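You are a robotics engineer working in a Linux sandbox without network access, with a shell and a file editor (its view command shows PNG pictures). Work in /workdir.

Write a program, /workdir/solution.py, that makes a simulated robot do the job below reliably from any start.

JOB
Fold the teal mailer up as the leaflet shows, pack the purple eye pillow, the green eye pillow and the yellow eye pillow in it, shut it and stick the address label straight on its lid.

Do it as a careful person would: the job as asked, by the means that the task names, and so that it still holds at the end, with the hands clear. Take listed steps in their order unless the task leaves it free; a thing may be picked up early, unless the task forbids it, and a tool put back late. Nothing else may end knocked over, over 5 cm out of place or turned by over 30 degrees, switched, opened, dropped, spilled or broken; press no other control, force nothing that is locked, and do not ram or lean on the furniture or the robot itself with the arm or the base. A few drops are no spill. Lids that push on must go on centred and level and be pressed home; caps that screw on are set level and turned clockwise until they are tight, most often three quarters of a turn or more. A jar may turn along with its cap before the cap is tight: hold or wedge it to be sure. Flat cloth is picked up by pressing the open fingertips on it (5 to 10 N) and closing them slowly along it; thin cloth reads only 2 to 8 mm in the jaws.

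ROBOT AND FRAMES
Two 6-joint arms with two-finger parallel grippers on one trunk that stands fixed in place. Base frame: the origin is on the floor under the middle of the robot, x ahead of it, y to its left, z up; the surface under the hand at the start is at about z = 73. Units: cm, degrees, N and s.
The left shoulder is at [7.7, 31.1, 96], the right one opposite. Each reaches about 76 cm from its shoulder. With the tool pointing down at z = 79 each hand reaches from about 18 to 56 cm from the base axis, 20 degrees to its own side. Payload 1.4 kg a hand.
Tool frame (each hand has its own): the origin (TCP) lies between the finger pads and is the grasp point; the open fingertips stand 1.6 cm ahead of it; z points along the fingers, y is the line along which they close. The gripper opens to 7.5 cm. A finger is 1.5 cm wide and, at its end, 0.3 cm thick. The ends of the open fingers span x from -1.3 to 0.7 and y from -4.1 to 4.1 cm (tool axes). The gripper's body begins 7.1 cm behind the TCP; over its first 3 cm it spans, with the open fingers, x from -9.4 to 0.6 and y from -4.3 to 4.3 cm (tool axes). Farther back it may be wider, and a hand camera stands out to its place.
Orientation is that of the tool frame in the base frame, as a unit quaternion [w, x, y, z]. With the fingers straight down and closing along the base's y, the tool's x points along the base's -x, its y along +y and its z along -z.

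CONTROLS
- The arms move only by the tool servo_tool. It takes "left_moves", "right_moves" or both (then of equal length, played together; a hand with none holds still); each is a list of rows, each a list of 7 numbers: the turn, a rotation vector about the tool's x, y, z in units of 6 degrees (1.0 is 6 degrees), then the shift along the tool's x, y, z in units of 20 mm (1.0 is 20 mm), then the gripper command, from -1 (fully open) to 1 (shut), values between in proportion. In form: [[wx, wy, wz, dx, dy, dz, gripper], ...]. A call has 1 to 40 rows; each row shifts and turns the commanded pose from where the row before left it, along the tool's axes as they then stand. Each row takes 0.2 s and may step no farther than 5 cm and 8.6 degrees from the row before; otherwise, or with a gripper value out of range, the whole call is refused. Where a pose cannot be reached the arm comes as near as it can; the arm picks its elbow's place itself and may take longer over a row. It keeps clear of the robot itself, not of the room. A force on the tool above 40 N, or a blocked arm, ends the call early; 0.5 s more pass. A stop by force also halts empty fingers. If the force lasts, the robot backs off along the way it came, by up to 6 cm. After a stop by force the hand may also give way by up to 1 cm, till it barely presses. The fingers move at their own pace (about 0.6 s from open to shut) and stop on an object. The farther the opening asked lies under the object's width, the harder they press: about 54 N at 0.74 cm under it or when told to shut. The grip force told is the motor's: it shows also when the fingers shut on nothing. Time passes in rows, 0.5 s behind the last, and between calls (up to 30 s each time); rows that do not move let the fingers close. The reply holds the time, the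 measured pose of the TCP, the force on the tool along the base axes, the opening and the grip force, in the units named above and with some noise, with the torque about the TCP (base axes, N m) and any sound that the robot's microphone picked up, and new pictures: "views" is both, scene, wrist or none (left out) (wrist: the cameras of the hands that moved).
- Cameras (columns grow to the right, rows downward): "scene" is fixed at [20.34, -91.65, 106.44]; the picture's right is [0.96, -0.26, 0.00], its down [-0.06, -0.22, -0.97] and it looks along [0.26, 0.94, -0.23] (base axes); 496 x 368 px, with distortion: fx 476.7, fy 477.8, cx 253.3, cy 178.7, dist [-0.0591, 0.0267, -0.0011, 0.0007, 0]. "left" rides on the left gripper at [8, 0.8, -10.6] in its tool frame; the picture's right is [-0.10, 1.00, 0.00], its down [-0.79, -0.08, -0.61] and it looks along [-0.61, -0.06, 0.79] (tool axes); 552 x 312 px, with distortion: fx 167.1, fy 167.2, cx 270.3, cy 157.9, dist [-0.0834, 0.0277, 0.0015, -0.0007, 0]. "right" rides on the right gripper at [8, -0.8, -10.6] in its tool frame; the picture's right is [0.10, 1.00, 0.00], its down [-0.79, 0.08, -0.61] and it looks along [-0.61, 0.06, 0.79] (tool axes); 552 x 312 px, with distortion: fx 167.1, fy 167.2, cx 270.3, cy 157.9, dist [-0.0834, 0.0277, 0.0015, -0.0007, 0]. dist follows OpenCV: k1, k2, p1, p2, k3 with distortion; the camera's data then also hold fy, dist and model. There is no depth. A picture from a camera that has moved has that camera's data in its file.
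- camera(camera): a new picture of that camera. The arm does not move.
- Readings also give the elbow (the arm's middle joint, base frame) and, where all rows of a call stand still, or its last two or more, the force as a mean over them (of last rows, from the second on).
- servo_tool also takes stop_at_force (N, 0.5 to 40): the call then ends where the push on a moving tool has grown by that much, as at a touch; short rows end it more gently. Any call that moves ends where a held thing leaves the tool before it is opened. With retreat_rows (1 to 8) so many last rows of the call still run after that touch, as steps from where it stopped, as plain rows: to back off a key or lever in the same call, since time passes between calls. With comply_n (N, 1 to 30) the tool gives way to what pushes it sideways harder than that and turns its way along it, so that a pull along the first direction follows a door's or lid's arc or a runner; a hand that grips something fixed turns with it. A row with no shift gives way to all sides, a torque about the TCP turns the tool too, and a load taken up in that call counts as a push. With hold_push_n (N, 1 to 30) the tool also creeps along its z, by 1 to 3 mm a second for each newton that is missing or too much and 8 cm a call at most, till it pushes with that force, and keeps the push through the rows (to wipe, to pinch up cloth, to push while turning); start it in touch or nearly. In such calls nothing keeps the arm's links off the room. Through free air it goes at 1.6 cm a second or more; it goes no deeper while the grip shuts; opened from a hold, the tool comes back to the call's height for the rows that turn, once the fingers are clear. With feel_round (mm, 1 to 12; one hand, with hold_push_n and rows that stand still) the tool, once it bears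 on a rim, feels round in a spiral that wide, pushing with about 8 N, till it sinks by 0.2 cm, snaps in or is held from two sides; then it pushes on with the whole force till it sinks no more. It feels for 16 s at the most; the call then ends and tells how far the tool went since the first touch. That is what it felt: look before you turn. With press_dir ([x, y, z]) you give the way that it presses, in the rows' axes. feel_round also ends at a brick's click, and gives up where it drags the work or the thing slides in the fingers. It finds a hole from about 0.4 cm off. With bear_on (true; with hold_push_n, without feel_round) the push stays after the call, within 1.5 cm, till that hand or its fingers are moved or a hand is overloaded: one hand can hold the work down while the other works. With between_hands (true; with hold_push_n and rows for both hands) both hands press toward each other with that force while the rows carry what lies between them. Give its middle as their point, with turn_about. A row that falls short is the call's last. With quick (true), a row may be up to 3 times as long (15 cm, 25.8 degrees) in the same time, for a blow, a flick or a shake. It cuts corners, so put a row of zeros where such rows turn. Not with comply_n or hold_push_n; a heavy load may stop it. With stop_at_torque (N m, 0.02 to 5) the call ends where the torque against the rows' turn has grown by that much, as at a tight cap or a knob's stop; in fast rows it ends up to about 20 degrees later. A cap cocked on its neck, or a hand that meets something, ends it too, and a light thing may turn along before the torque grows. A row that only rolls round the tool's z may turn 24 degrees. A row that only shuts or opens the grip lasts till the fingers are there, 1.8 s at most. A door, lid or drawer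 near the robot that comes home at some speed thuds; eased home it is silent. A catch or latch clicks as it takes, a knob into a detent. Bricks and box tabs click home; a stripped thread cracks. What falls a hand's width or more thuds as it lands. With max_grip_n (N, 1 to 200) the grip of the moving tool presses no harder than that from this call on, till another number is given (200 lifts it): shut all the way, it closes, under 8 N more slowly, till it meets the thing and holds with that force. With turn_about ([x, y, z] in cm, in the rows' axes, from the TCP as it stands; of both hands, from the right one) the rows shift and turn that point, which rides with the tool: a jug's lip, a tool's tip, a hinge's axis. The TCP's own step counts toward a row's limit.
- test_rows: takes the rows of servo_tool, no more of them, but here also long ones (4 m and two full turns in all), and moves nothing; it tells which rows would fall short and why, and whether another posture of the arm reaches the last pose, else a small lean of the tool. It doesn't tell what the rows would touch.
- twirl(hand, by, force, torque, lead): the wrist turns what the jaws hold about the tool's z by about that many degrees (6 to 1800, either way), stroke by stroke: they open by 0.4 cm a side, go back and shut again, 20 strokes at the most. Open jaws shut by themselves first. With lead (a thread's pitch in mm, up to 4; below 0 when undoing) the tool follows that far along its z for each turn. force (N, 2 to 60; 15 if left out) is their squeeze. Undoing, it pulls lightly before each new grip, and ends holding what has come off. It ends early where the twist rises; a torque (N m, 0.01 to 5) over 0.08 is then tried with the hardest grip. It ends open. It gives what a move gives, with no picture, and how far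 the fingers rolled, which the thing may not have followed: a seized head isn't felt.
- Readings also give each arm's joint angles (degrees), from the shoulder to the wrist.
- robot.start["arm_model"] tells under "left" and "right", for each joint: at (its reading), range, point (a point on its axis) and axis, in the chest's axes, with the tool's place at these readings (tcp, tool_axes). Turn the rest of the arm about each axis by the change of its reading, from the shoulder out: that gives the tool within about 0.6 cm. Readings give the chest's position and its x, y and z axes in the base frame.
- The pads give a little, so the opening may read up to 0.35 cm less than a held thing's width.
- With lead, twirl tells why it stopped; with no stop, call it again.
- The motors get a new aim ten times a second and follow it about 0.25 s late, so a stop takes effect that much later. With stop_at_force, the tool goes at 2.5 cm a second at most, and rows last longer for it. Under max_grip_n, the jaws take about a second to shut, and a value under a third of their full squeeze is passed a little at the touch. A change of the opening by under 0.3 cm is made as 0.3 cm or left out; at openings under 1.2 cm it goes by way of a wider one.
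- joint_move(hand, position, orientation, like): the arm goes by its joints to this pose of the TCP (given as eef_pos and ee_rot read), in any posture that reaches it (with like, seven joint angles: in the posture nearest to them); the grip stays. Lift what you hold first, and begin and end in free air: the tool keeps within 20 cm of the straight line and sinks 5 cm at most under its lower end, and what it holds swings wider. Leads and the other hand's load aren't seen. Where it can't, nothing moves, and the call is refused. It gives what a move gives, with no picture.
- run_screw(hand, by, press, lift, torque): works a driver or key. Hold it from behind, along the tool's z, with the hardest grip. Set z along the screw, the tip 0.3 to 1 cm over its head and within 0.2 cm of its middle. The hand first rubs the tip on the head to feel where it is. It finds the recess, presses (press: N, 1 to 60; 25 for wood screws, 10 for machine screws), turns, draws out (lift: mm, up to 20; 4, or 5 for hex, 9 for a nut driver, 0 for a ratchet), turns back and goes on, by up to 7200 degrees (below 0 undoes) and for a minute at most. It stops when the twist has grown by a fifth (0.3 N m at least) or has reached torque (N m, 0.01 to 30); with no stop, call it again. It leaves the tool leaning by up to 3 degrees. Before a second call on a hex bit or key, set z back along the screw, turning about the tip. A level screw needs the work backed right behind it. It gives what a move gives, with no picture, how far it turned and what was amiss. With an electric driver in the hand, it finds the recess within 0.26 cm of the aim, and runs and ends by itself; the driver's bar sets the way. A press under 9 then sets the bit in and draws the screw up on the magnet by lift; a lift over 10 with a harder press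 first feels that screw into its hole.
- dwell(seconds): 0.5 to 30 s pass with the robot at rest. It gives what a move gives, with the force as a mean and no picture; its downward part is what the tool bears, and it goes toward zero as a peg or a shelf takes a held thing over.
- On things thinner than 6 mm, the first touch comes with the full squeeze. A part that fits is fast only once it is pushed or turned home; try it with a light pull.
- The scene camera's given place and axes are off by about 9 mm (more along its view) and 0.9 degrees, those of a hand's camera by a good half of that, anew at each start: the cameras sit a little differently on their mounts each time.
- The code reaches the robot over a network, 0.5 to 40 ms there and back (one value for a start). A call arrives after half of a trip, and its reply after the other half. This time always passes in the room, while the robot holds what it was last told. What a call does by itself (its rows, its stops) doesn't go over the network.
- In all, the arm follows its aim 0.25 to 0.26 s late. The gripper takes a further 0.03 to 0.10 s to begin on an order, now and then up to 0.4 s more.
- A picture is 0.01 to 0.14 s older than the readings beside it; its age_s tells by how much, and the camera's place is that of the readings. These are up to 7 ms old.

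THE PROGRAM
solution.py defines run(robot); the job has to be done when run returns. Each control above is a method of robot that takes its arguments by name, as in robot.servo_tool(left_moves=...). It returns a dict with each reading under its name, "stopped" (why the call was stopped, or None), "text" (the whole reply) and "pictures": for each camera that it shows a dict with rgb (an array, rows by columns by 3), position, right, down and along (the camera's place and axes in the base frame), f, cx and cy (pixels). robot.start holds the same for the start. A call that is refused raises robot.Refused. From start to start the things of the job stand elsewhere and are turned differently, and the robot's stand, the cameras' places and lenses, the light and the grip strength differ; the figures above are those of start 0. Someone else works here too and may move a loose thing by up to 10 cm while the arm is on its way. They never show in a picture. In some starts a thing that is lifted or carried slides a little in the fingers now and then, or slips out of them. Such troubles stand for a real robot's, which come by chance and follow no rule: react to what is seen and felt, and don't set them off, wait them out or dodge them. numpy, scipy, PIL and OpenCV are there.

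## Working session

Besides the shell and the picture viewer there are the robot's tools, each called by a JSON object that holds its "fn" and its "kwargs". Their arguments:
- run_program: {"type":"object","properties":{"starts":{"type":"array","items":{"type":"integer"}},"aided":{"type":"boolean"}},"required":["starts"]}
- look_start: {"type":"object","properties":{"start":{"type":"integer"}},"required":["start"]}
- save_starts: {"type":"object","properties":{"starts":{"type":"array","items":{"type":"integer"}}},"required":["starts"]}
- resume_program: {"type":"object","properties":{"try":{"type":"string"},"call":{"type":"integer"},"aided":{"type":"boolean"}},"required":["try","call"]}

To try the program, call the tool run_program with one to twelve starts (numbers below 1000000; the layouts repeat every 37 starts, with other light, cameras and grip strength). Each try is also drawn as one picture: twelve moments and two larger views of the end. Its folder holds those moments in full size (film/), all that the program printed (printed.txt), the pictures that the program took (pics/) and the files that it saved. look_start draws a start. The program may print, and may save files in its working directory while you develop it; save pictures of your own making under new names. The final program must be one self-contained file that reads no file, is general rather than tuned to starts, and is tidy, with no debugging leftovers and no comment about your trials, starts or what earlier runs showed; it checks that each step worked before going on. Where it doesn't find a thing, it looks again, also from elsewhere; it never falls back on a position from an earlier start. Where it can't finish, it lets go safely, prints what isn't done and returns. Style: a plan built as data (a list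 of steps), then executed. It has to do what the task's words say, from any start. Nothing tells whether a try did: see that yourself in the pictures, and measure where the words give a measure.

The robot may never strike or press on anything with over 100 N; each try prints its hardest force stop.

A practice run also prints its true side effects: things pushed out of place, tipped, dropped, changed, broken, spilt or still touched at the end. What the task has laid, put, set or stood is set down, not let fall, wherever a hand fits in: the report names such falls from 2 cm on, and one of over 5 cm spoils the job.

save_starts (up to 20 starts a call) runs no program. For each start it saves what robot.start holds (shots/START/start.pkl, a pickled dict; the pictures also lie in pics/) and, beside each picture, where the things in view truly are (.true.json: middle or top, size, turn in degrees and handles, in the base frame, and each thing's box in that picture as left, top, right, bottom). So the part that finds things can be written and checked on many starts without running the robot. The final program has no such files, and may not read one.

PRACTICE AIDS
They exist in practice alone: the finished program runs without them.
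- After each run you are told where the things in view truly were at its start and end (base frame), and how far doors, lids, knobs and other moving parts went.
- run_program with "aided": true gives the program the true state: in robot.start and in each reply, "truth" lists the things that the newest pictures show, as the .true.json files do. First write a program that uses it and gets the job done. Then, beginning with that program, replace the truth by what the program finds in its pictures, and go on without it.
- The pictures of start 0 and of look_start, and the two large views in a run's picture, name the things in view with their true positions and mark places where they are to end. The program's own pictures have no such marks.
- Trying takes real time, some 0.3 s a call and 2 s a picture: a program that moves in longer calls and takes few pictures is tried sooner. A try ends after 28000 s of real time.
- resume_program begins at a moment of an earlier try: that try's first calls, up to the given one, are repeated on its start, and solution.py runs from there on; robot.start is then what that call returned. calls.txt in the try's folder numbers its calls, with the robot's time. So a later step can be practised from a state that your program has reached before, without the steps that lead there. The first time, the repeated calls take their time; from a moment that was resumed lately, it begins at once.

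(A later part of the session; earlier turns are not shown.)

```bash
cd /workdir; cat src/8a_survey.py src/8c_finish.py
```

```text
# ---------------------------------------------------------------- finding the things and making room

# Joint angles, alike for both arms, from which the hand cameras see the table in many different ways.
SURVEY = [(0, 21, 112, 69, 40, -85), (26, 42, 83, 15, 42, -79), (11, 19, 141, -41, 70, -100),
          (63, 19, 138, -35, 144, -43), (26, 4, 123, 54, 113, -95), (61, 49, 84, 74, 141, -70),
          (9, 19, 143, -24, 36, 101), (62, 6, 102, 55, 111, 58), (33, 63, 36, 80, 51, 33), (-4, 46, 68, 82, 71, 38)]
UPRIGHT = {'front': 90, 'back': 90}
ROLLED = {h: {f'{h} {name}': 90 for name in ('outer', 'top', 'inner', 'front ear', 'back ear')} for h in HANDS}
TRAY = {**UPRIGHT, **ROLLED[LEFT], **ROLLED[RIGHT]}
# For each part of the work: its waypoints, the creases that are bent by then, and the x that suit it, best first.
PARTS = {'flat': (flat_work, {}, (37, 35.5, 34, 32.5)),
         'front': (front_work, {'back': 70}, (42, 43.5, 40.5)),
         RIGHT: (lambda card: side_work(card, RIGHT), UPRIGHT, (41, 39.5, 43)),
         LEFT: (lambda card: side_work(card, LEFT), {**UPRIGHT, **ROLLED[RIGHT]}, (41, 39.5, 43)),
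         'pack': (pack_work, TRAY, (40, 38.5)),
         'lid': (lid_work, TRAY, (48, 46.5, 45)),
         'shut': (shut_work, TRAY, (43.5, 45, 42))}


def balls_round(points, radius):
    return np.c_[points, np.full(len(points), radius)]


class Surveyor(Worker):
    """Finds the things and decides where each part of the work is done."""

    def survey(self):
        """Picture the flat card from many sides and calibrate the arms and cameras on it."""
        self.card, self.blocks = None, {'things': Block((45, 0, TABLE + 3), 0, (60, 140, 10), 0)}
        self.home(*HANDS)
        shots = [self.eyes.shoot(camera) for camera in (SCENE, *HANDS)]
        for h in HANDS:
            for q in SURVEY:
                self.go(h, Way(*self.arm[h].true(vec(*q), np.zeros(len(ERROR_SPREAD)))))
                shots.append(self.eyes.shoot(h))
            self.home(h)
        shots += [self.eyes.shoot(camera) for camera in (*HANDS, SCENE)]
        self.eyes.reset()
        card = find_flat([self.eyes.view(shot) for shot in shots[-3:]])
        self.require(card, 'the mailer is not in sight')
        card, agree = self.eyes.calibrate(shots[::-1], card)
        counts = [sum(a for shot, a in zip(shots[::-1], agree) if shot.camera == h) for h in HANDS]
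        self.require(min(sum(agree[:3]), sum(agree[-3:])) >= 2 and min(counts) >= 8, 'the pictures do not agree')
        self.find_things([self.eyes.view(shot) for shot in shots], card)

    def scan(self, h):
        """Views of the table on the side of a hand."""
        views = []
        for x, y, tilt, lean in ((30, 22, 0, 0), (34, 40, -15, 0), (46, 38, -35, -5), (46, 16, -35, 5)):
            self.go(h, Way(vec(x, SIDE[h] * y, 95), Card(0, 0, 0).ori(tilt, SIDE[h] * lean)))
            views += self.views(h)
        return views

    def seek(self, name, views=()):
        """Find a pillow or the label anywhere on its side of the table, from other places if need be."""
        for _ in range(3):
            if views and name == 'label':
                found = find_label(views, vec(50, -36, TABLE + FEEDER[2]), 30)
            else:
                found = views and find_pillow(views, name, vec(44, 22, TABLE + PILLOW[2] / 2), 38)
            if found:
                return found
            views = self.scan(RIGHT if name == 'label' else LEFT)
        raise Trouble(f'the {name} {"" if name == "label" else "pillow "}is not in sight')

    def find_things(self, views, card):
        blocks = {name: self.seek(name, views) for name in (*COLOURS, 'label')}
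        leftmost = max(blocks[colour].centre[1] for colour in COLOURS)
        reach = max(card.cloud()[:, 0].max() + 1, 65)
        blocks.update(feeder=feeder_under(blocks['label']), leaflet=Block((reach + 10.3, -2, 83), 0, (20, 44, 20), 0),
                      foam=find_foam(views) or Block((40, leftmost + 12, TABLE + 2), 0, FOAM))
        self.card, self.blocks = card, blocks

    def fixed(self):
        return {name: block for name, block in self.blocks.items() if name not in COLOURS}

    def crowding(self, part, places):
        """How much room the card and the hands lack for a part of the work, with the card at each place."""
        work, angles, _ = PARTS[part]
        card, turns, shifts = Card(0, 0, 0).copy(angles=angles), rot(EZ, places[:, 2]), places[:, None] * (1, 1, 0)
        points = card.cloud()[::5] @ flip(turns) + shifts
        lack = sum(4 * np.maximum(1.5 - block.distance(points).min(1), 0) ** 2 for block in self.fixed().values())
        for h, ways in work(card).items():
            p = np.array([way.point() for way in ways]) @ flip(turns) + shifts
            R = turns[:, None] @ np.array([way.R for way in ways])
            Q = self.arm[h].solve(p.reshape(-1, 3), R.reshape(-1, 3, 3))
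            room = clearance(self.arm[h].balls(Q, 2), blocks=self.fixed())
            room['table'] = (Arm.margin(Q) - 4) / 4
            lack = lack + (np.maximum(.5 - np.array(list(room.values())), 0) ** 2).sum(0).reshape(len(p), -1).sum(1)
        return lack

    def choose_sites(self):
        """The folding keeps to the right of the room that the pillows need."""
        for part, (_, _, xs) in PARTS.items():
            places = vec(*itertools.product(xs, range(-14, 15, 2), (0, -8, 8, -16)))
            x, y, yaw = places.T
            liked = min(self.blocks['foam'].centre[1] - 50, 1) if part not in ('pack', 'lid', 'shut') else 1
            cost = .03 * (x - xs[0]) ** 2 + .006 * (y - liked) ** 2 + .004 * yaw ** 2
            self.sites[part] = places[(self.crowding(part, places) + cost).argmin()]

    def needed_room(self):
        """Balls that fill what the card and the left hand will take up low over the table."""
        cards, balls = [self.card.copy((self.card.place() + self.sites['flat']) / 2)], []
        for part in ('flat', 'front', RIGHT, LEFT):
            work, angles, _ = PARTS[part]
            cards.append(Card(*self.sites[part]).copy(angles=angles))
            for way in work(cards[-1])[LEFT]:
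                balls.append(np.column_stack(self.arm[LEFT].balls(self.arm[LEFT].joints(way), way.o)[:2]))
        balls = np.vstack(balls + [balls_round(card.cloud(), .8) for card in cards])
        return balls[balls[:, 2] - balls[:, 3] < TABLE + 4]

    def parking(self, colour, balls):
        """Free places for a pillow, best first, each with the room that it leaves to the balls."""
        others = [block for name, block in self.blocks.items() if name != colour]
        points, spots = self.card.cloud(), []
        for x, y, yaw in itertools.product(np.arange(35, 57., 1.5), np.arange(14, 52., 2), (90, 0)):
            spot = Block((x + 2 * (yaw == 0), y, TABLE + PILLOW[2] / 2), yaw, PILLOW, 0)
            rim = spot.centre + vec(*itertools.product((-6, -3, 0, 3, 6), (-4.2, 0, 4.2), (0,))) @ spot.R.T
            if (min(block.distance(rim).min() for block in others) > .7 and spot.distance(points).min() > 1.5
                    and y < self.blocks['foam'].centre[1]):
                spots.append((min((spot.distance(balls[:, :3]) - balls[:, 3]).min(), 1.5), spot))
        return sorted(spots, key=lambda found: .06 * found[1].centre[0] + .2 * (found[1].yaw == 0) - found[0])

    def clear_pillows(self):
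        """Lay aside the pillows that would be in the way."""
        balls = self.needed_room()
        for _ in range(2):
            for colour in sorted(COLOURS, key=lambda colour: self.blocks[colour].centre[0]):
                room = (self.blocks[colour].distance(balls[:, :3]) - balls[:, 3]).min()
                spots = [spot for left, spot in self.parking(colour, balls) if left > room + 1] if room < 0 else []
                if spots:
                    self.transfer(colour, spots[:6], 55) or self.drag(colour)

    def pillow_grips(self, colour, spots, steepest):
        """How to grip a pillow and how to set it down at one of the spots; None if there is no room for that."""
        pillow, card = self.blocks.pop(colour), self.card.raised()

        def take(*grip):
            return [pillow_grip(pillow, *grip).but(z * EZ) for z in (0, 4)]

        def put(spot, *grip):
            return [pillow_grip(spot, *grip).but(z * EZ, o=6.3) for z in (0, 4)]

        found = None
        for tilt in (t for t in (0, -10, 10, -20, 20, -32, 32, -44, 44, -55, 55) if abs(t) <= steepest):
            grip, room = self.choose(LEFT, take, (0, 180), [tilt], [0], (0, 8, -8), (0, 14, -14), card=card)
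            if room > 0:
                goal, room = self.choose(LEFT, put, spots, (180, 0), [tilt], [0], (0, -8, 8, -12, 12), card=card)
                if room > 0:
                    found = grip, put(*goal)[0].but(o=0), goal[0]
                    break
        self.blocks[colour] = pillow
        return found

    def see_pillow(self, colour):
        """Look closely at a pillow; tells whether it still lies where it was thought to."""
        before = self.blocks[colour]
        now = find_pillow(self.views(LEFT), colour, before.centre, 15) or self.seek(colour)
        now.yaw = before.yaw + wrap(now.yaw - before.yaw, 180)
        self.blocks[colour] = Block(now.centre, now.yaw, PILLOW, 0)
        return norm(now.centre - before.centre) < 1.5 and abs(now.yaw - before.yaw) < 8

    def transfer(self, colour, spots, steepest):
        """Take a pillow to one of the spots; False if it cannot be gripped for that."""
        for _ in range(4):
            found = self.pillow_grips(colour, spots, steepest)
            if not found:
                return False
            grip, goal, spot = found
            self.go(LEFT, pillow_grip(self.blocks[colour], *grip).but(7 * EZ))
            if self.see_pillow(colour) and self.carry_pillow(colour, pillow_grip(self.blocks[colour], *grip), goal):
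                self.blocks[colour] = spot
                return True
        raise Trouble(f'the {colour} pillow keeps getting away')

    def carry_pillow(self, colour, way, goal):
        """Tells whether the pillow stayed in the fingers until it was set down."""
        def holds():
            return abs(self.gap(LEFT, 5.1) - 5.2) < .8

        self.move(LEFT, way.but(3 * EZ), way.but(.3 * EZ))
        self.driver.settle(LEFT, .25)
        self.move(LEFT, way, way.but(o=0), hold=6, grip=12)
        self.move(LEFT, way.but(4.5 * EZ, o=0), speed=12)
        pillow, walled = self.blocks.pop(colour), self.card.raised() is not None
        try:
            if holds():
                self.arm[LEFT].load = pillow_balls(pillow, way)
                self.go(LEFT, goal.but(vec(0, 0, TABLE + 9.5 - goal.p[2] if walled else 4.5)))
            arrived = holds()
            if arrived:
                self.move(LEFT, goal.but(1.5 * EZ), goal, speed=7)
                self.driver.settle(LEFT, .25)
                arrived = holds()
        finally:
            self.arm[LEFT].load, self.blocks[colour] = np.zeros((0, 5)), pillow
        self.move(LEFT, self.way[LEFT].but(o=6.3), hold=2)
        self.move(LEFT, self.way[LEFT].but(self.way[LEFT].R[:, 2] * (-8 if walled else -4)), grip=200)
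        if not arrived:
            self.blocks[colour] = self.seek(colour)
        return arrived

    def drag(self, colour):
        """Draw a pillow that cannot be gripped where it lies towards the middle of the left arm's reach."""
        def make(along, tilt, roll):
            pillow = self.blocks[colour]
            heading = np.degrees(np.arctan2(*(pillow.centre - self.arm[LEFT].base)[1::-1]))
            R = rot(EZ, heading) @ rot(EY, tilt) @ rot(EZ, roll) @ DOWN
            return [Way(pillow.centre + pillow.R @ vec(along, 0, PILLOW[2] / 2 + z), R, 0, tip()) for z in (4, .6)]

        goal = vec(42, self.blocks['foam'].centre[1] - 15, TABLE)
        nearer = np.sign((goal - self.blocks[colour].centre) @ self.blocks[colour].R[:, 0])
        grip, _ = self.choose(LEFT, make, (3 * nearer, 0), (0, -20, -35, -50, 20), (0, 30, -30))
        self.go(LEFT, make(*grip)[0])
        self.see_pillow(colour)
        way, towards = make(*grip)[1].but(-.6 * EZ), (goal - self.blocks[colour].centre) * (1, 1, 0)
        shift = unit(towards) * min(norm(towards), 9)
        self.move(LEFT, way.but(2 * EZ), way, way.but(F=-3 * EZ), way.but(shift, F=-3 * EZ), speed=5)
        self.lift(LEFT, 6 * EZ)
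        self.blocks[colour].centre += shift
        self.see_pillow(colour)


# ---------------------------------------------------------------- packing, shutting and labelling

class Job(Folder):
    def __init__(self, robot):
        super().__init__(robot)
        self.packed = []

    def pack(self, colour):
        """Lay a pillow on top of those in the tray, by way of a handier place if need be."""
        for _ in range(4):
            if colour in self.packed:
                return
            self.inspect(LEFT)
            if self.transfer(colour, [stacked(self.card, len(self.packed))], 20):
                self.see_pillow(colour)
                u, v, _ = (self.blocks[colour].centre - self.card.centre) @ self.card.axes()
                self.require(abs(u) < 4 and abs(v) < 5, f'the {colour} pillow is not in the tray')
                self.packed.append(colour)
                del self.blocks[colour]
                return
            spots = [spot for _, spot in self.parking(colour, balls_round(self.card.cloud(), 6))]
            self.transfer(colour, spots[:12:2], 55) or self.drag(colour)
        raise Trouble(f'the {colour} pillow cannot be gripped')

    def fold_tuck(self):
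        if self.bent('tuck', 40):
            return
        self.approach(LEFT, lambda: tuck_grip(self.card, 0, 3, 12))
        a = max(self.card.angle['tuck'], 0)
        self.move(LEFT, tuck_grip(self.card, a, 3, 12), tuck_grip(self.card, a, 3))
        self.driver.settle(LEFT, .2)
        self.move(LEFT, tuck_grip(self.card, a).slack(), hold=4, grip=200)
        self.require_grip(LEFT, 'tuck flap')
        self.move(LEFT, *(tuck_grip(self.card, b) for b in np.linspace(a, 104, 8)[1:]), turn=25, hold=2)
        self.move(LEFT, tuck_grip(self.card, 85), tuck_grip(self.card, 70), tuck_grip(self.card, 52).slack())
        self.move(LEFT, tuck_grip(self.card, 52, 2.5), tuck_grip(self.card, 52, 2.5, 13))
        self.check(LEFT, {'tuck': 51}, 38, doubt=6)

    def start_wing(self, h):
        """Bend a wing so far that a finger can go on to push it from outside."""
        name = f'{h} wing'
        if self.bent(name, 30):
            return
        self.approach(h, lambda: wing_grip(self.card, h, max(self.card.angle[name], 3), 3.5, 17.5))
        a = max(self.card.angle[name], 3)
        self.move(h, wing_grip(self.card, h, a, 3.5))
        self.move(h, wing_grip(self.card, h, a).slack(), hold=4, grip=20)
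        self.require_grip(h, 'wing')
        self.move(h, *(wing_grip(self.card, h, b) for b in np.linspace(15, 78, 5)), turn=25, hold=2)
        self.move(h, wing_grip(self.card, h, 37).slack())
        self.move(h, wing_grip(self.card, h, 37, 2.5), wing_grip(self.card, h, 37, 2.5, 17), grip=200)
        self.expect({name: 38}, 6)

    def fold_wing(self, h):
        """Push a wing flat against the lid and take both between the fingers, while the other hand bears the push."""
        g, held = OTHER[h], self.way[OTHER[h]]
        self.approach(h, lambda: beside_lid(self.card, h, 0, 1.7, 16.5))
        ways = [behind_wing(self.card, h, a, 37) for a in (37, 48, 60, 75, 90, 105, 120, 135, 150, 160)]
        bearing = [held.but(F=held.F - way.F, T=held.T - np.cross(way.p - held.p, way.F) / 100) for way in ways]
        self.driver.move({h: ways, g: bearing}, speed=5)
        self.driver.move({h: lid_grip(self.card, h, 0, 0), g: held}, hold=4)
        self.move(h, lid_grip(self.card, h, 0, 1.6 * (h == LEFT)), grip=200)
        self.expect({f'{h} wing': 172}, 2)
        self.require_grip(h, 'lid and its wing', .75, .35)

    def off_wing(self, h, a, gap):
        self.move(h, beside_lid(self.card, h, a, 2.1, 6.7), hold=1)
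        self.move(h, beside_lid(self.card, h, a, gap, 9.2), beside_lid(self.card, h, a, gap, 15), speed=5)
        self.expect({f'{h} wing': 98})

    def crease_lid(self):
        """Bend the lid forward, and slide the box to its last site on the way back."""
        self.move(LEFT, *(lid_grip(self.card, LEFT, a) for a in (0, 10, 20, 30, 45, 58)), turn=20, hold=2)
        self.require_grip(LEFT, 'lid and its wing', .75, .35)
        self.card = self.card.copy(self.sites['shut'])
        self.move(LEFT, lid_grip(self.card, LEFT, 37, .3), lid_grip(self.card, LEFT, 29, 0), speed=6, turn=20)
        self.off_wing(LEFT, 29, 3.4)
        self.check(LEFT, {'lid': 28}, 18, doubt=5)

    def shut(self):
        """The right hand bends the tuck flap in and lowers the lid, against the left hand behind the box."""
        def together(*stages, speed):
            ways = [straddle(card, *stage) for stage in stages]
            stops = [stop.but(F=-card.towards(1, 0) * max(way.F @ card.towards(1, 0) - .3, 0)) for way in ways]
            self.driver.move({LEFT: stops, RIGHT: ways}, speed=speed)

        def over():
            return straddle(self.card, self.card.angle['lid'], self.card.angle['tuck'], 3.9, -20, 7.5).slack(3 * EZ)

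        self.go(LEFT, backstop(self.card).but(self.card.towards(1.5, 0, 1)))
        self.approach(RIGHT, over)
        card, stop = self.card, backstop(self.card)
        self.move(LEFT, stop)
        self.move(RIGHT, over().but(-2.4 * EZ))
        for h in HANDS:
            self.driver.settle(h)
        together((42, 54, 3.9, -20, 7.5), (50, 60, 3.9, -20, 7.5), (55, 72, 3.8, -20, 7.5), speed=5)
        together((56, 85, 3.7, -22), (56, 100, 3.6, -26), (56, 114, 3.6, -30), speed=4)
        for h in HANDS:
            self.driver.settle(h)
        together((63, 112, 3.6, -28), (70, 108, 3.5, -26), speed=3)
        way = self.way[RIGHT]
        way = way.but(p=card.on('lid', 22.5, 0, -.15, {'lid': 71}), o=6, at=tip(-3 * np.sign(way.at[1])), F=-2 * EZ)
        self.driver.move({LEFT: stop, RIGHT: way})
        self.move(RIGHT, *(way.but(p=card.on('lid', u, 0, -.15, {'lid': a}), R=straddle(card, a, 90, 3, tilt).R,
                                   F=-push * EZ) for a, u, tilt, push in ((80, 23, -15, 3), (90, 24, -5, 5))), speed=4)
        self.move(RIGHT, self.way[RIGHT].but(F=-15 * EZ), hold=3)
        self.lift(RIGHT, 8 * EZ)
        self.lift(LEFT, card.towards(1, 3, 7))
        self.expect({'tuck': 90, 'left wing': 90, 'right wing': 90}, 2)
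        self.check(RIGHT, {'lid': 90}, 86, doubt=5)

    def see_label(self):
        """Look closely at the label on its feeder; tells whether it still lies where it was thought to."""
        before = self.blocks['label']
        now = find_label(self.views(RIGHT), before.centre, 15) or self.seek('label')
        self.blocks.update(label=now, feeder=feeder_under(now))
        return norm(now.centre - before.centre) < 1.5 and abs(now.yaw - before.yaw) < 8

    def take_label(self):
        def make(swing):
            label = self.blocks['label']
            return [label_grip(label, swing, 3).but(label.R @ shift) for shift in (vec(-5, 0, 2), ZERO)]

        if RIGHT in self.held:
            return
        self.home(LEFT)
        for _ in range(4):
            margins = {swing: Arm.margin(np.array([self.arm[RIGHT].solve(w.point(), w.R) for w in (
                *make(swing), laying(self.card, swing, 33, 3), laying(self.card, swing, 6))])).min()
                for swing in (0, 15, -15, 30, -30)}
            swing = max(margins, key=lambda swing: min(margins[swing], 8))
            self.go(RIGHT, make(swing)[0])
            if self.see_label():
                break
        far, way = make(swing)
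        self.move(RIGHT, far.but(-2 * EZ), way)
        self.driver.settle(RIGHT)
        self.move(RIGHT, way.but(o=0), hold=4, grip=20)
        label = self.blocks['label']
        self.move(RIGHT, way.but(label.R @ vec(-.5, 0, 2), o=0), speed=3)
        self.move(RIGHT, way.but(label.R @ vec(-2, 0, 7), o=0), speed=6)
        self.require_grip(RIGHT, 'label', .1, .08)
        self.held[RIGHT] = swing

    def lay_label(self):
        swing = self.held[RIGHT]
        self.approach(RIGHT, lambda: laying(self.card, swing, 33, 3))
        card = self.card
        self.driver.settle(RIGHT)
        self.move(RIGHT, *(laying(card, swing, a) for a in (33, 25, 15, 6)), speed=3)

        def make(*tilts):
            return [Way(on_lid(card, 2.8), card.ori(*tilts), 0, tip())]

        tilts, _ = self.choose(LEFT, make, (0, 15, -15), (20, 0, 40), (-30, -60, -90, 60))
        way = make(*tilts)[0]
        self.go(LEFT, way.but(4 * EZ))
        self.move(LEFT, way.but(EZ), way, way.but(F=-8 * EZ))
        opened = self.way[RIGHT].but(.5 * EZ, o=1.4)
        self.move(RIGHT, opened, hold=2)
        self.move(RIGHT, opened.but(card.towards(-5, 0, .5)), speed=3, grip=200)
        del self.held[RIGHT]
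        self.lift(RIGHT, card.towards(-2, -8, 6))
        self.lift(LEFT, 1.5 * EZ)
        for u in (0, -3):
            tap = way.but(p=on_lid(card, u))
            self.move(LEFT, tap.but(1.5 * EZ), tap, tap.but(F=-8 * EZ), tap, tap.but(1.5 * EZ))
        self.lift(LEFT, 8 * EZ)
```

```bash
cd /workdir; cat dev.py L.sh ed.py build.py viz.py crop.py; cat dry2.py | head -120
```

```text
"""Development wrapper: logging, truth comparison, resuming."""
import sys,pickle,glob,time,traceback,os
sys.path.insert(0,'/workdir')
import prog
from prog import *
np.set_printoptions(precision=1,suppress=True,linewidth=200)
TRUE={'front':'front wall','back':'back wall','lid':'lid','tuck':'tuck flap'}
for w in HANDS: TRUE.update({f'{w} front ear':w+' front ear',f'{w} back ear':w+' back ear',f'{w} outer':w+' outer wall',f'{w} top':w+' wall top',f'{w} inner':w+' inner wall',f'{w} wing':w+' lid wing'})
def short(n): return n if ' ' not in n else n[0].upper()+''.join(w[0] for w in n.split()[1:])
def log(*a):
    with open('log.txt','a') as f: print(*[round(x,2) if isinstance(x,float) else x for x in a],file=f)
class Proxy:
    def __init__(s,robot,n=0): s.r=robot; s.start=robot.start; s.Refused=robot.Refused; s.n=n; s.truth={}; s.pillows=[]; s.pics=0; s.clock=robot.start['clock']; s.said=set()
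    def __getattr__(s,name):
        def call(**k):
            s.n+=1; r=getattr(s.r,name)(**k); s.clock=r.get('clock',s.clock); s.pics+=len(r.get('pictures') or ()) if name=='camera' else 0
            if name=='camera':
                T=r.get('truth') or []; T=T['things'] if isinstance(T,dict) else T
                s.truth.update({t['name'].replace('teal mailer ',''):t for t in T}); s.pillows=[t for t in T if t['name']=='eye pillow']
            if r.get('stopped'): log('    STOP',r['stopped'][:110])
            for l in r['text'].split('\n'):
                if any(w in l for w in('leant','click','thud','crack','out of reach','fell short','struck')) and l not in s.said: log('    !!',l[:130]); s.said.add(l)
            return r
        return call
class Dev(Job):
    gauge=None; extra=True
    @property
    def P(s): return s.driver.robot
    def true_place(s):
        m=s.P.truth.get('teal mailer')
        if m and s.gauge:
            e,t=s.gauge; return np.r_[e[:2]+(rot(EZ,e[2]-t[2])@vec(*(vec(*m['centre'][:2])-t[:2]),0))[:2],wrap(m['yaw']+90+e[2]-t[2])]
    def to_mine(s,p):
        e,t=s.gauge; return vec(*e[:2],0)+rot(EZ,e[2]-t[2])@(vec(*p)-vec(*t[:2],0))
    def survey(s):
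        super().survey(); m=s.P.truth.get('teal mailer')
        if m: s.gauge=s.card.place(),vec(*m['centre'][:2],m['yaw']+90)
        log('   card',s.card.place(),'true',s.gauge and s.gauge[1],{n:(*b.centre[:2].round().astype(int).tolist(),round(b.yaw)) for n,b in s.blocks.items()})
    def choose_sites(s): super().choose_sites(); log('   sites',{k:v.tolist() for k,v in s.sites.items()})
    def views(s,*cams): s.P.truth={}; s.seen=super().views(*cams); return s.seen
    def look(s,*hands,aim=None):
        before,unsure=s.card,dict(s.unsure); t0=time.process_time(); ok=super().look(*hands,aim=aim); T=s.P.truth; tp=s.true_place(); f=prog.LAST[0]
        ang={n:T[k]['now'] for n,k in TRUE.items() if k in T}
        txt=' '.join(f'{short(n)}={ang[n]:.0f}'+(f'({s.card.angle[n]:.0f})' if abs(ang[n]-s.card.angle[n])>3.5 else '') if n in ang else f'{short(n)}=?{s.card.angle[n]:.0f}' for n in NAMES[1:] if (abs(ang[n])>3 or abs(s.card.angle[n])>3 if n in ang else not T and abs(s.card.angle[n])>3) and not(n in ang and 'top' in n or n in ang and abs(ang[n]-90)<6 and abs(s.card.angle[n]-90)<6 and n in TRAY and s.card.angle[n.split()[0]+' outer' if ' ' in n else 'left outer']>80))
        tilt=T.get('teal mailer',{}).get('tilt',0)
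        log(f'   look#{s.P.pics-len(s.seen)}',''.join(h[0] for h in hands),'' if ok else 'UNSEEN',f'{f.matched}/{f.missed}',s.card.place(),'err' if tp is not None else '',(s.card.place()-tp) if tp is not None else '',f'tilt {tilt}' if tilt>1 else '',txt,('off '+str(s.arm[aim].offset)) if aim and norm(s.arm[aim].offset)>.25 else '')
        pickle.dump(dict(card=before,unsure=unsure,after=s.card,views=[pack(v) for v in s.seen],fitted=[(v.p,v.R) for v in f.views],true=(tp,ang)),open(f'look{s.P.pics-len(s.seen):03d}.pkl','wb'))
        return ok
    def note(s,tag,*hands,cams=(SCENE,)):
        """extra pictures and the true state, without the program learning from them"""
        s.P.truth={}; n=s.P.pics
        for c in cams: s.eyes.shoot(c)
        T=s.P.truth; log(f'   note#{n}',tag,s.true_place(),T.get('teal mailer',{}).get('tilt'),' '.join(f'{short(n)}={T[k]["now"]:.0f}' for n,k in TRUE.items() if k in T and abs(T[k]['now'])>3))
        for h in hands: w=s.way[h]; log('      ',h,'err',s.driver.point(h,w.at)-w.p,'o',s.driver.opening(h),'q',s.driver.q(h).round())
    def gap(s,h,e):
        o=super().gap(h,e); s.gaps.append(o); return o
    def hold_down(s,*a):
        super().hold_down(*a); w=s.way[RIGHT]; log('   pin err',s.driver.point(RIGHT,w.at)-w.p)
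    def pinch_up(s,h,way,*a):
        ok=super().pinch_up(h,way,*a); log('   pinch',ok,s.gaps); s.gaps=[]; return ok
    def route(s,h,goal,opening):
        v=super().route(h,goal,opening)
        if prog.LAST[1]>.3: log('   route short',prog.LAST[1])
        return v
    def see_pillow(s,c):
        ok=super().see_pillow(c); b=s.blocks[c]; t=min(s.P.pillows,key=lambda t:norm(s.to_mine(t['centre'])-b.centre),default=None) if s.gauge else None
        log(f'   pillow#{s.P.pics-1}',c,ok,b.centre,round(b.yaw),*(('err',b.centre-s.to_mine(t['centre']),round(wrap(b.yaw-t['yaw']-90,180)),'tilt',t['tilt']) if t else ())); return ok
    def see_label(s):
        ok=super().see_label(); b=s.blocks['label']; t=s.P.truth.get('address label')
        log(f'   label#{s.P.pics-1}',ok,b.centre,round(b.yaw),*(('err',b.centre-s.to_mine(t['centre']),round(wrap(b.yaw-t['yaw']-90,180))) if t and s.gauge else ())); return ok
    def carry_pillow(s,c,way,goal): ok=super().carry_pillow(c,way,goal); log('   carried',c,way.p,'->',goal.p,ok,s.gaps); s.gaps=[]; return ok
    def drag(s,c): log('   drag',c); super().drag(c)
def pack(v):
    v=copy.copy(v); v.rgb=np.float16(v.rgb); v.coarse=None; return v
def unpack(v):
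    v=copy.copy(v); v.rgb=np.float32(v.rgb); return v
prog.LAST=[None,0]; _track=prog.track
def track(*a): prog.LAST[0]=_track(*a); return prog.LAST[0]
prog.track=track
def dump(job,where):
    P=job.driver.robot; keep=job.driver.last; job.driver.robot=None; job.seen=None; job.driver.last={k:v for k,v in keep.items() if k not in('pictures','truth')}
    pickle.dump((job.__dict__,where),open(f'state{P.n:04d}.pkl','wb')); job.driver.robot=P; job.driver.last=keep
def play(robot,resume=None,until=None,cls=Dev,attempts=None,then=None):
    where=(0,0); t0=time.time()
    if resume:
        d,n=resume; job=cls.__new__(cls); job.__dict__,where=pickle.load(open(glob.glob(f'/workdir/runs/{d}*/state{n:04d}.pkl')[0],'rb')); job.driver.robot=Proxy(robot,n)
    else: job=cls(Proxy(robot))
    job.gaps=[]; P=job.driver.robot
    if then: return then(job)
    for i,(name,steps) in enumerate(PLAN):
        if i<where[0]: continue
        if until is not None and i>until: break
        for attempt in range(attempts or ATTEMPTS):
            try:
                if attempt: log('  RECOVER'); job.recover()
                for j,(step,*args) in enumerate(steps):
                    if not attempt and (i,j)<where: continue
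                    dump(job,(i,j)); log(f'[{P.n}] t={P.clock:.0f} {i}.{j}',step,*[a for a in args if isinstance(a,str)]); job.gaps=[]; P.said=set()
                    getattr(job,step)(*args)
                    if job.gaps: log('   gaps',job.gaps)
                break
            except (Trouble,robot.Refused) as e: log('  TROUBLE',e,job.gaps); job.extra and job.note('trouble',cams=(SCENE,*HANDS))
            except Exception: log(traceback.format_exc()); print('crash',name); return
        else: print('gave up:',name); log('GAVE UP',round(time.time()-t0),'s real'); return
    dump(job,(i,0)); job.extra and job.note('end',cams=(SCENE,)); log(f'[{P.n}] END t={P.clock:.0f}',round(time.time()-t0),'s real')
# L.sh run start from-regex [n]
f=$(ls -d /workdir/runs/$1_start$2)/log.txt; sed -n "/${3:-.}/,\$p" $f | sed 's/  */ /g; s/\[ /[/g; s/-0\. /0 /g; s/ 0\. / 0 /g; s/\[0\. /[0 /g; s/-0\.\]/0]/g; s/ 0\.\]/ 0]/g' | cut -c1-${W:-170} | head -${4:-300}
def sub(p,*pairs):
    import glob
    p=glob.glob('/workdir/src/'+p+'*')[0] if '.' not in p else p; s=open(p).read()
    for a,b in zip(pairs[::2],pairs[1::2]):
        assert a in s,(p,a); s=s.replace(a,b)
    open(p,'w').write(s)
def between(p,a,b,new):
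    import glob
    p=glob.glob('/workdir/src/'+p+'*')[0] if '.' not in p else p; s=open(p).read(); i=s.index(a); j=s.index(b,i+1) if b else len(s); open(p,'w').write(s[:i]+new+s[j:])
import glob,sys
def text(): return ''.join(open(f).read() for f in sorted(glob.glob('/workdir/src/[0-9]*.py'))).rstrip()+'\n'
t=text(); open('/workdir/prog.py','w').write(t.replace("        if best[0] > 2.5:\n","        LAST[1] = best[0]\n        if best[0] > 2.5:\n")+'LAST=[None,0]\n')
if 'final' in sys.argv: open('/workdir/solution.py','w').write(t)
from prog import *
def draw(card,view,k=2,crop=None):
    im=cv2.resize(np.uint8(view.rgb[...,::-1]),None,fx=k,fy=k,interpolation=cv2.INTER_CUBIC)
    px,n,backed,_,_=visible_edges(card,view)
    if len(px):
        off,found,_=find_edges(view,px,n,backed,np.zeros(len(px))+.3)
        for p,b,o,f in zip(px,backed,off,found):
            cv2.circle(im,tuple(np.int32((p+.5)*k*16-8)),14,(0,0,255) if not f or abs(o)>1.5 else (255,0,255) if b else (0,255,255),-1,cv2.LINE_AA,4)
    return im
def sheet(T,cols,size=(552,312),f='/workdir/v/a.png'):
    T=[cv2.resize(t,size,interpolation=cv2.INTER_AREA) for t in T]; T+=[T[0]*0]*(-len(T)%cols)
    cv2.imwrite(f,np.vstack([np.hstack(T[i:i+cols]) for i in range(0,len(T),cols)]))
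import cv2,numpy as np,sys,glob
d=sorted(glob.glob('/workdir/runs/'+(sys.argv[1] if sys.argv[1]!='.' else '')+'*'))[-1]; fs=sorted(glob.glob(d+'/pics/*.png')); k=float(sys.argv[2]); cols=int(sys.argv[3]); T=[]
for n in sys.argv[4:]:
    f=fs[int(n)]; im=cv2.imread(f)
    if 'scene' in f: im=im[80:340,90:420]
    else: im=cv2.resize(im[:,78:474],(330,260),interpolation=cv2.INTER_AREA)
    im=cv2.resize(im,None,fx=k,fy=k,interpolation=cv2.INTER_CUBIC); cv2.putText(im,n,(5,18),0,.6,(0,255,255),2); T.append(im)
T+=[T[0]*0]*(-len(T)%cols); cv2.imwrite('/workdir/v/a.png',np.vstack([np.hstack(T[i:i+cols]) for i in range(0,len(T),cols)]))
"""Kinematic dry run over layouts."""
import dev; from dev import *; from dry import Mock; from world import world
class Dry(Job):
    extra=False; tag=''
    def survey(s):
        s.blocks={'things': Block((45, 0, TABLE + 3), 0, (60, 140, 10), 0)}; s.home(*HANDS); s.card,s.blocks=world(s.driver.robot.r.n); s.bad={}
        leg=s.driver.leg; s.driver.q=lambda h:s.driver.aim[h]
        def watch(h,end,q_end,rows):
            q0=s.driver.aim[h]; out=leg(h,end,q_end,rows); arm=s.arm[h]; Q=np.array([arm.inverse(p,R) for p,R,o in out]); g=OTHER[h]
            room=clearance(arm.balls(Q if end.joint else q_end[None],end.o),s.arm[g].balls(s.driver.aim[g],s.way[g].o),None,{n:b for n,b in s.blocks.items() if n not in COLOURS or 'pack' not in s.tag and 'clear' not in s.tag})
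            room={k:v.min()+{'table':1.1,'arm':1,'shelf':.5}.get(k,.7) for k,v in room.items()}; room['turn']=2-arm.miss(q_end,end)[1]
            room.update({'card-'+n:b.distance(s.card.cloud()).min() for n,b in s.blocks.items()})
            for k,v in room.items():
                if v<0: key=(s.tag,h[0],k); s.bad[key]=min(s.bad.get(key,0),round(v,1))
            return out
        s.driver.leg=watch
    def look(s,*h,aim=None): s.driver.robot.r.pics+=len(h)+1; return True
    def gap(s,h,e): return e
    def clicked(s,b): return True
    def see_pillow(s,c): return True
    def see_label(s): return True
    def transfer(s,c,spots,st):
        p=s.blocks[c]; ok=super().transfer(c,spots,st)
        if ok and len(spots)>1: s.acts.append(f'{p.centre[:2].round().astype(int)}>{s.blocks[c].centre[:2].round().astype(int)}{s.blocks[c].yaw}')
        return ok
    def drag(s,c): s.acts.append('drag%s'%s.blocks[c].centre[:2].round().astype(int)); super().drag(c)
    def route(s,h,*a):
        v=super().route(h,*a)
        if prog.LAST[1]>.5 and hasattr(s,'bad'): s.bad[s.tag,h[0],'route']=-round(prog.LAST[1],1)
        return v
def dry(n):
    m=Mock(n); s=Dry(Proxy(m)); s.acts=[]; t=time.time()
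    try:
        for name,steps in PLAN:
            for step,*args in steps: s.tag=' '.join([step]+[a[0] for a in args if isinstance(a,str)]); getattr(s,step)(*args)
    except Trouble as e: print('  TROUBLE',s.tag,e)
    return f'{n} {m.t:.0f}s {m.calls}c {m.pics}p {time.time()-t:.0f}cpu '+' '.join(s.acts)+' | '+'; '.join(f'{" ".join(k)} {v}' for k,v in s.bad.items())
if __name__=='__main__':
    os.makedirs('/tmp/mock',exist_ok=True); os.chdir('/tmp/mock')
    for n in sys.argv[1:]: print(dry(int(n)),flush=True)
```

```bash
cd /workdir; for s in 2 33; do echo == $s; sh L.sh 080 $s '6\.0 raise_front' 22; done; for s in 5 27; do echo == $s; sh L.sh 080 $s '2\.0 prise' 8; done; ls runs/080_start2 | head -30; tail -12 runs/080_start2/calls.txt | cut -c1-220
```

```text
== 2
[189] t=306 6.0 raise_front
 look#62 l 256/39 [40.1 -2.2 -1.4] err [0 0 -0.5] back=83 lid=1(5) Lbe=-14(-1) Lw=12 Ri=35 
 pinch True [6.46, 6.46, 6.42, 5.82]
 look#64 l 236/43 [40.1 -2.2 -1.4] err [0 -0.1 -0.5] back=82 lid=1(5) Lfe=13 Lbe=-14(-1) Lw=12 Ri=35 
 look#66 r 216/37 [40. -2.1 -1.4] err [0 0 -0.5] back=82 lid=1 Lfe=13 Rbe=-14(-1) Rw=-7(-0) 
 pin err [-0.9 -0.4 -0.5]
 look#68 l 294/17 [40.1 -2.1 -1.3] err [0.1 -0.1 -0.4] back=82 Lfe=13 Rbe=-14(-1) Ri=35 
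 STOP stopped in row 7 (left hand): the force on the tool passed its limit at 40 N (the readings are from after the 
 TROUBLE stopped in row 7 (left hand): the force on the tool passed its limit at 40 N (the readings are from after the stop); the commanded pose is now the measured one [
 note#70 trouble [40.2 -1.9 -0.9] 0 back=82 Lfe=13 Rbe=-14
 RECOVER
 look#73 lr 416/28 [40.2 -2.3 -1.2] err [0 -0.1 -0.3] Lfe=14 Lw=12(19) Ri=35 Rw=-7(-1) 
[225] t=350 6.0 raise_front
 look#76 r 228/35 [40.1 -2.2 -1.2] err [0 0 -0.4] back=81 lid=1(5) Lfe=14 Rbe=-14(-1) Rw=-7(-1) 
 pin err [-1.6 -1.3 -0.5]
 look#78 l 302/17 [40.5 -1.9 -1. ] err [0 0 -0.1] back=80(76) Lfe=14 Rbe=-14(-1) Ri=35 
 STOP stopped in row 7 (left hand): the force on the tool passed its limit at 40 N (the readings are from after the 
 TROUBLE stopped in row 7 (left hand): the force on the tool passed its limit at 40 N (the readings are from after the stop); the commanded pose is now the measured one [
 note#80 trouble [40.6 -1.7 -0.9] 0 back=80 Lfe=14 Rbe=-14
GAVE UP 370 s real
== 33
[162] t=265 6.0 raise_front
 look#56 l 269/36 [43.2 1.7 7.1] err [0 -0.2 -0.8] back=80 Lbe=-12(0) Lw=12 Ri=38 
 pinch False [6.44, 6.44, 6.37, 4.14]
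 look#58 l 242/33 [43.2 1.7 6.5] err [0 -0.2 -0.4] back=79 lid=1 Lfe=6 Lbe=-12(0) Lw=12 
 look#60 l 269/39 [43.2 1.7 6.5] err [0 -0.2 -0.4] back=79 Lfe=6 Lbe=-12(0) Lw=12 Ri=38 
 pinch True [5.93, 5.93, 5.91, 5.89]
 look#62 l 265/41 [43.2 1.7 6. ] err [0.1 -0.2 0.2] back=79 Lfe=17 Lbe=-12(0) Lw=12 Ri=38 
 look#64 r 245/30 [43.2 1.8 6.1] err [0.1 -0.1 0.2] back=79 Lfe=17 Rbe=-12(-1) Rw=-5 
 pin err [-0.8 -0.6 -0.5]
 look#66 l 289/29 [43.2 1.8 6. ] err [0.1 -0.1 0.1] back=79 Lfe=17 Rbe=-12(-1) Ri=38 
 STOP stopped in row 6 (left hand): the force on the tool passed its limit at 40 N (the readings are from after the 
 TROUBLE stopped in row 6 (left hand): the force on the tool passed its limit at 40 N (the readings are from after the stop); the commanded pose is now the measured one [
 note#68 trouble [43.2 2.1 6.9] 0 back=79 Lfe=17 Rbe=-12 Ri=38
 RECOVER
 look#71 lr 440/43 [43.3 1.5 6. ] err [0 -0.1 -0.8] Lfe=17 Lw=12 Ri=38(42) Rw=-5 
[215] t=325 6.0 raise_front
 look#74 r 245/32 [43.2 1.6 6.1] err [0 -0.1 -0.7] back=79 Lfe=17 Rbe=-12(-1) Rw=-5 
 pin err [-1.5 -1.4 -0.9]
 look#76 l 299/26 [43.4 1.8 6.2] err [0 -0.1 -0.7] back=78 Lfe=17 Rbe=-12(-2) Ri=38 
 look#78 l 301/28 [43.4 1.7 5.9] err [0 -0.1 -0.9] front=33 back=78 Lfe=22 Rbe=-12(-2) Ri=38(41) Rw=-5 
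 gaps [0.25]
[232] t=351 7.0 clamp_front
== 5
[62] t=116 2.0 prise right right inner
 look#27 r 247/6 [35.7 0.6 -10.4] err [0.1 -0.1 0.2] 
 !! right hand out of reach, approached as far as the arm can: row 9 (row 9: the arm would meet the robot's body; short by 0.5 cm and 
 TROUBLE a pose is out of reach [5.87, 5.87, 5.87, 5.87]
 note#29 trouble [35.5 0.2 -10.6] 0 Ri=14
 RECOVER
 !! right hand out of reach, approached as far as the arm can: row 1 (row 1: the arm would meet the robot's body; short by 1.7 cm and 
 TROUBLE a pose is out of reach [5.87, 5.87, 5.87, 5.87]
== 27
[53] t=97 2.0 prise right right inner
 look#26 r 302/8 [31.6 13. -1.9] err [0 0 0.1] 
 !! right hand out of reach, approached as far as the arm can: row 5 (row 5: the arm would meet the robot's body; short by 1.0 cm and 
 TROUBLE a pose is out of reach []
 note#28 trouble [31.6 13. -2. ] 0 
 RECOVER
 !! right hand out of reach, approached as far as the arm can: row 1 (row 1: the arm would meet the robot's body; short by 1.8 cm and 
 TROUBLE a pose is out of reach []
calls.txt
film
film.png
log.txt
look028.pkl
look030.pkl
look032.pkl
look034.pkl
look036.pkl
look038.pkl
look040.pkl
look042.pkl
look044.pkl
look046.pkl
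look048.pkl
look050.pkl
look052.pkl
look054.pkl
look056.pkl
look058.pkl
look060.pkl
look062.pkl
look064.pkl
look066.pkl
look068.pkl
look073.pkl
look076.pkl
look078.pkl
pics
printed.txt
225 350.4 s camera
226 352.8 s servo_tool
227 354.2 s servo_tool
228 354.2 s camera
229 354.2 s camera
230 357.4 s servo_tool
231 357.4 s camera
232 357.4 s camera
233 359.6 s servo_tool
234 359.6 s camera
235 359.6 s camera
236 359.7 s camera
```

```bash
cd /workdir; python3 crop.py 080_start2 1.5 3 68 69 70 71 72 79; grep -n "def raise_front" -A32 ops.py | cut -c1-260; grep -n "def clamp" -A16 ops.py | cut -c1-260;  sh L.sh 080 33 '7\.0 clamp' 22
```

```text
168:    def clamp(s,h,v):
169-        """stand on the base behind the front wall and shut: the wall comes upright between the fingers"""
170-        b=s.b; k=SIDE[h]; s.tag='clamp'
171-        def at(o,F=14,u=-6.1): return W(s.box.P(u,k*v,.3),s.ori(-20,-k*2*(o<1),-k*90),o,tip(k*o/2),-F*EZ)
172-        w=at(7.5,0,-5.9); s.go(**{h:w.but(d=12*EZ)}); b.move(**{h:[w.but(d=4.5*EZ),w.but(d=1*EZ),w,w.but(F=-14*EZ)]},speed=14)
173-        b.move(**{h:[at(o) for o in np.linspace(6.8,1.9,8)]+[at(0,20,-6.65)]},hold=4,max_grip_n=200); s.accept(h); s.see('clamped',hands=[h],front=86)
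174-    def ear_at(s,h,j,e,rest=0,r=4.3,z=3.3):
175-        k=SIDE[h]; n=('bear' if j>0 else 'fear')+N[h]; R,t=s.box.frames(**{n:e})[n]
176-        ori=s.ori(ramp(e,-20,8,10,0,60,-25,100,-35,150,-42),k*ramp(e,0,50,100,32,165,22),k*ramp(e,20,0,60,15)) if j>0 else s.ori(ramp(e,100,0,150,10),k*ramp(e,100,20,150,30),k*30)
177-        return W(t+R@A(j*(6.65+z),k*(10.5+r),ramp(e,-26,-1.7,0,-1.15,60,-.7)),ori,0,tip(),R[:,2]*crease(e,6,rest)/r,card={n:e})
178-    def ear(s,h,j):
179-        b=s.b; s.tag='ear'; n=('bear' if j>0 else 'fear')+N[h]; k=SIDE[h]; top=165 if j>0 else 152
180-        w=s.ear_at(h,j,-26).but(card=None,F=O3); far=w.but(d=s.box.D(0,k*4.5,1.5) if j>0 else 5*EZ); s.go(**{h:hover(far,7 if j>0 else 3)})
181-        b.move(**{h:[far,w]+[s.ear_at(h,j,e) for e in np.linspace(-10,top,13)]},speed=7); s.see('ear over',hands=[h])
182-        s.lift(h,s.box.D(-j*1.5,0,7)); s.see('ear',**{n:88})
183-    def accept(s,h): b=s.b; w=b.way[h]; d=b.point(h,w.at)-w.p; b.move(**{h:w.but(d=d*A(1,1,0))})
184-    def pitched(s,w,a):
[232] t=351 7.0 clamp_front
 look#80 r 222/16 [43.4 1.8 6.1] err [0 -0.1 -0.8] front=33 Lfe=22 Lw=12 Ri=38(41) Rw=-5 
 STOP stopped in row 11 (right hand): the force on the tool passed its limit at 40 N (the readings are from after th
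 TROUBLE stopped in row 11 (right hand): the force on the tool passed its limit at 40 N (the readings are from after the stop); the commanded pose is now the measured one
 note#82 trouble [43.9 2. 5.9] 1 front=85 back=76 Lfe=22 Rbe=-12 Ri=38
 RECOVER
 look#85 lr 437/29 [44.1 0 6.7] err [0 -0.1 -0.1] Lfe=22 Lw=12 Ri=38(41) Rw=-5 
[248] t=373 7.0 clamp_front
 look#88 r 225/16 [44.1 -0.1 6.9] err [-0.1 -0.3 0.1] front=42 Lfe=22 Ri=38(41) Rw=-5 
 STOP stopped in row 4 (right hand): the force on the tool passed its limit at 40 N (the readings are from after the
 TROUBLE stopped in row 4 (right hand): the force on the tool passed its limit at 40 N (the readings are from after the stop); the commanded pose is now the measured one 
 note#90 trouble [43.7 0.1 6.9] 0 front=42 back=74 Lfe=22 Rbe=-9 Ri=37
GAVE UP 417 s realTraceback (most recent call last):
  File "/workdir/crop.py", line 4, in <module>
    f=fs[int(n)]; im=cv2.imread(f)
      ~~^^^^^^^^
IndexError: list index out of range
```

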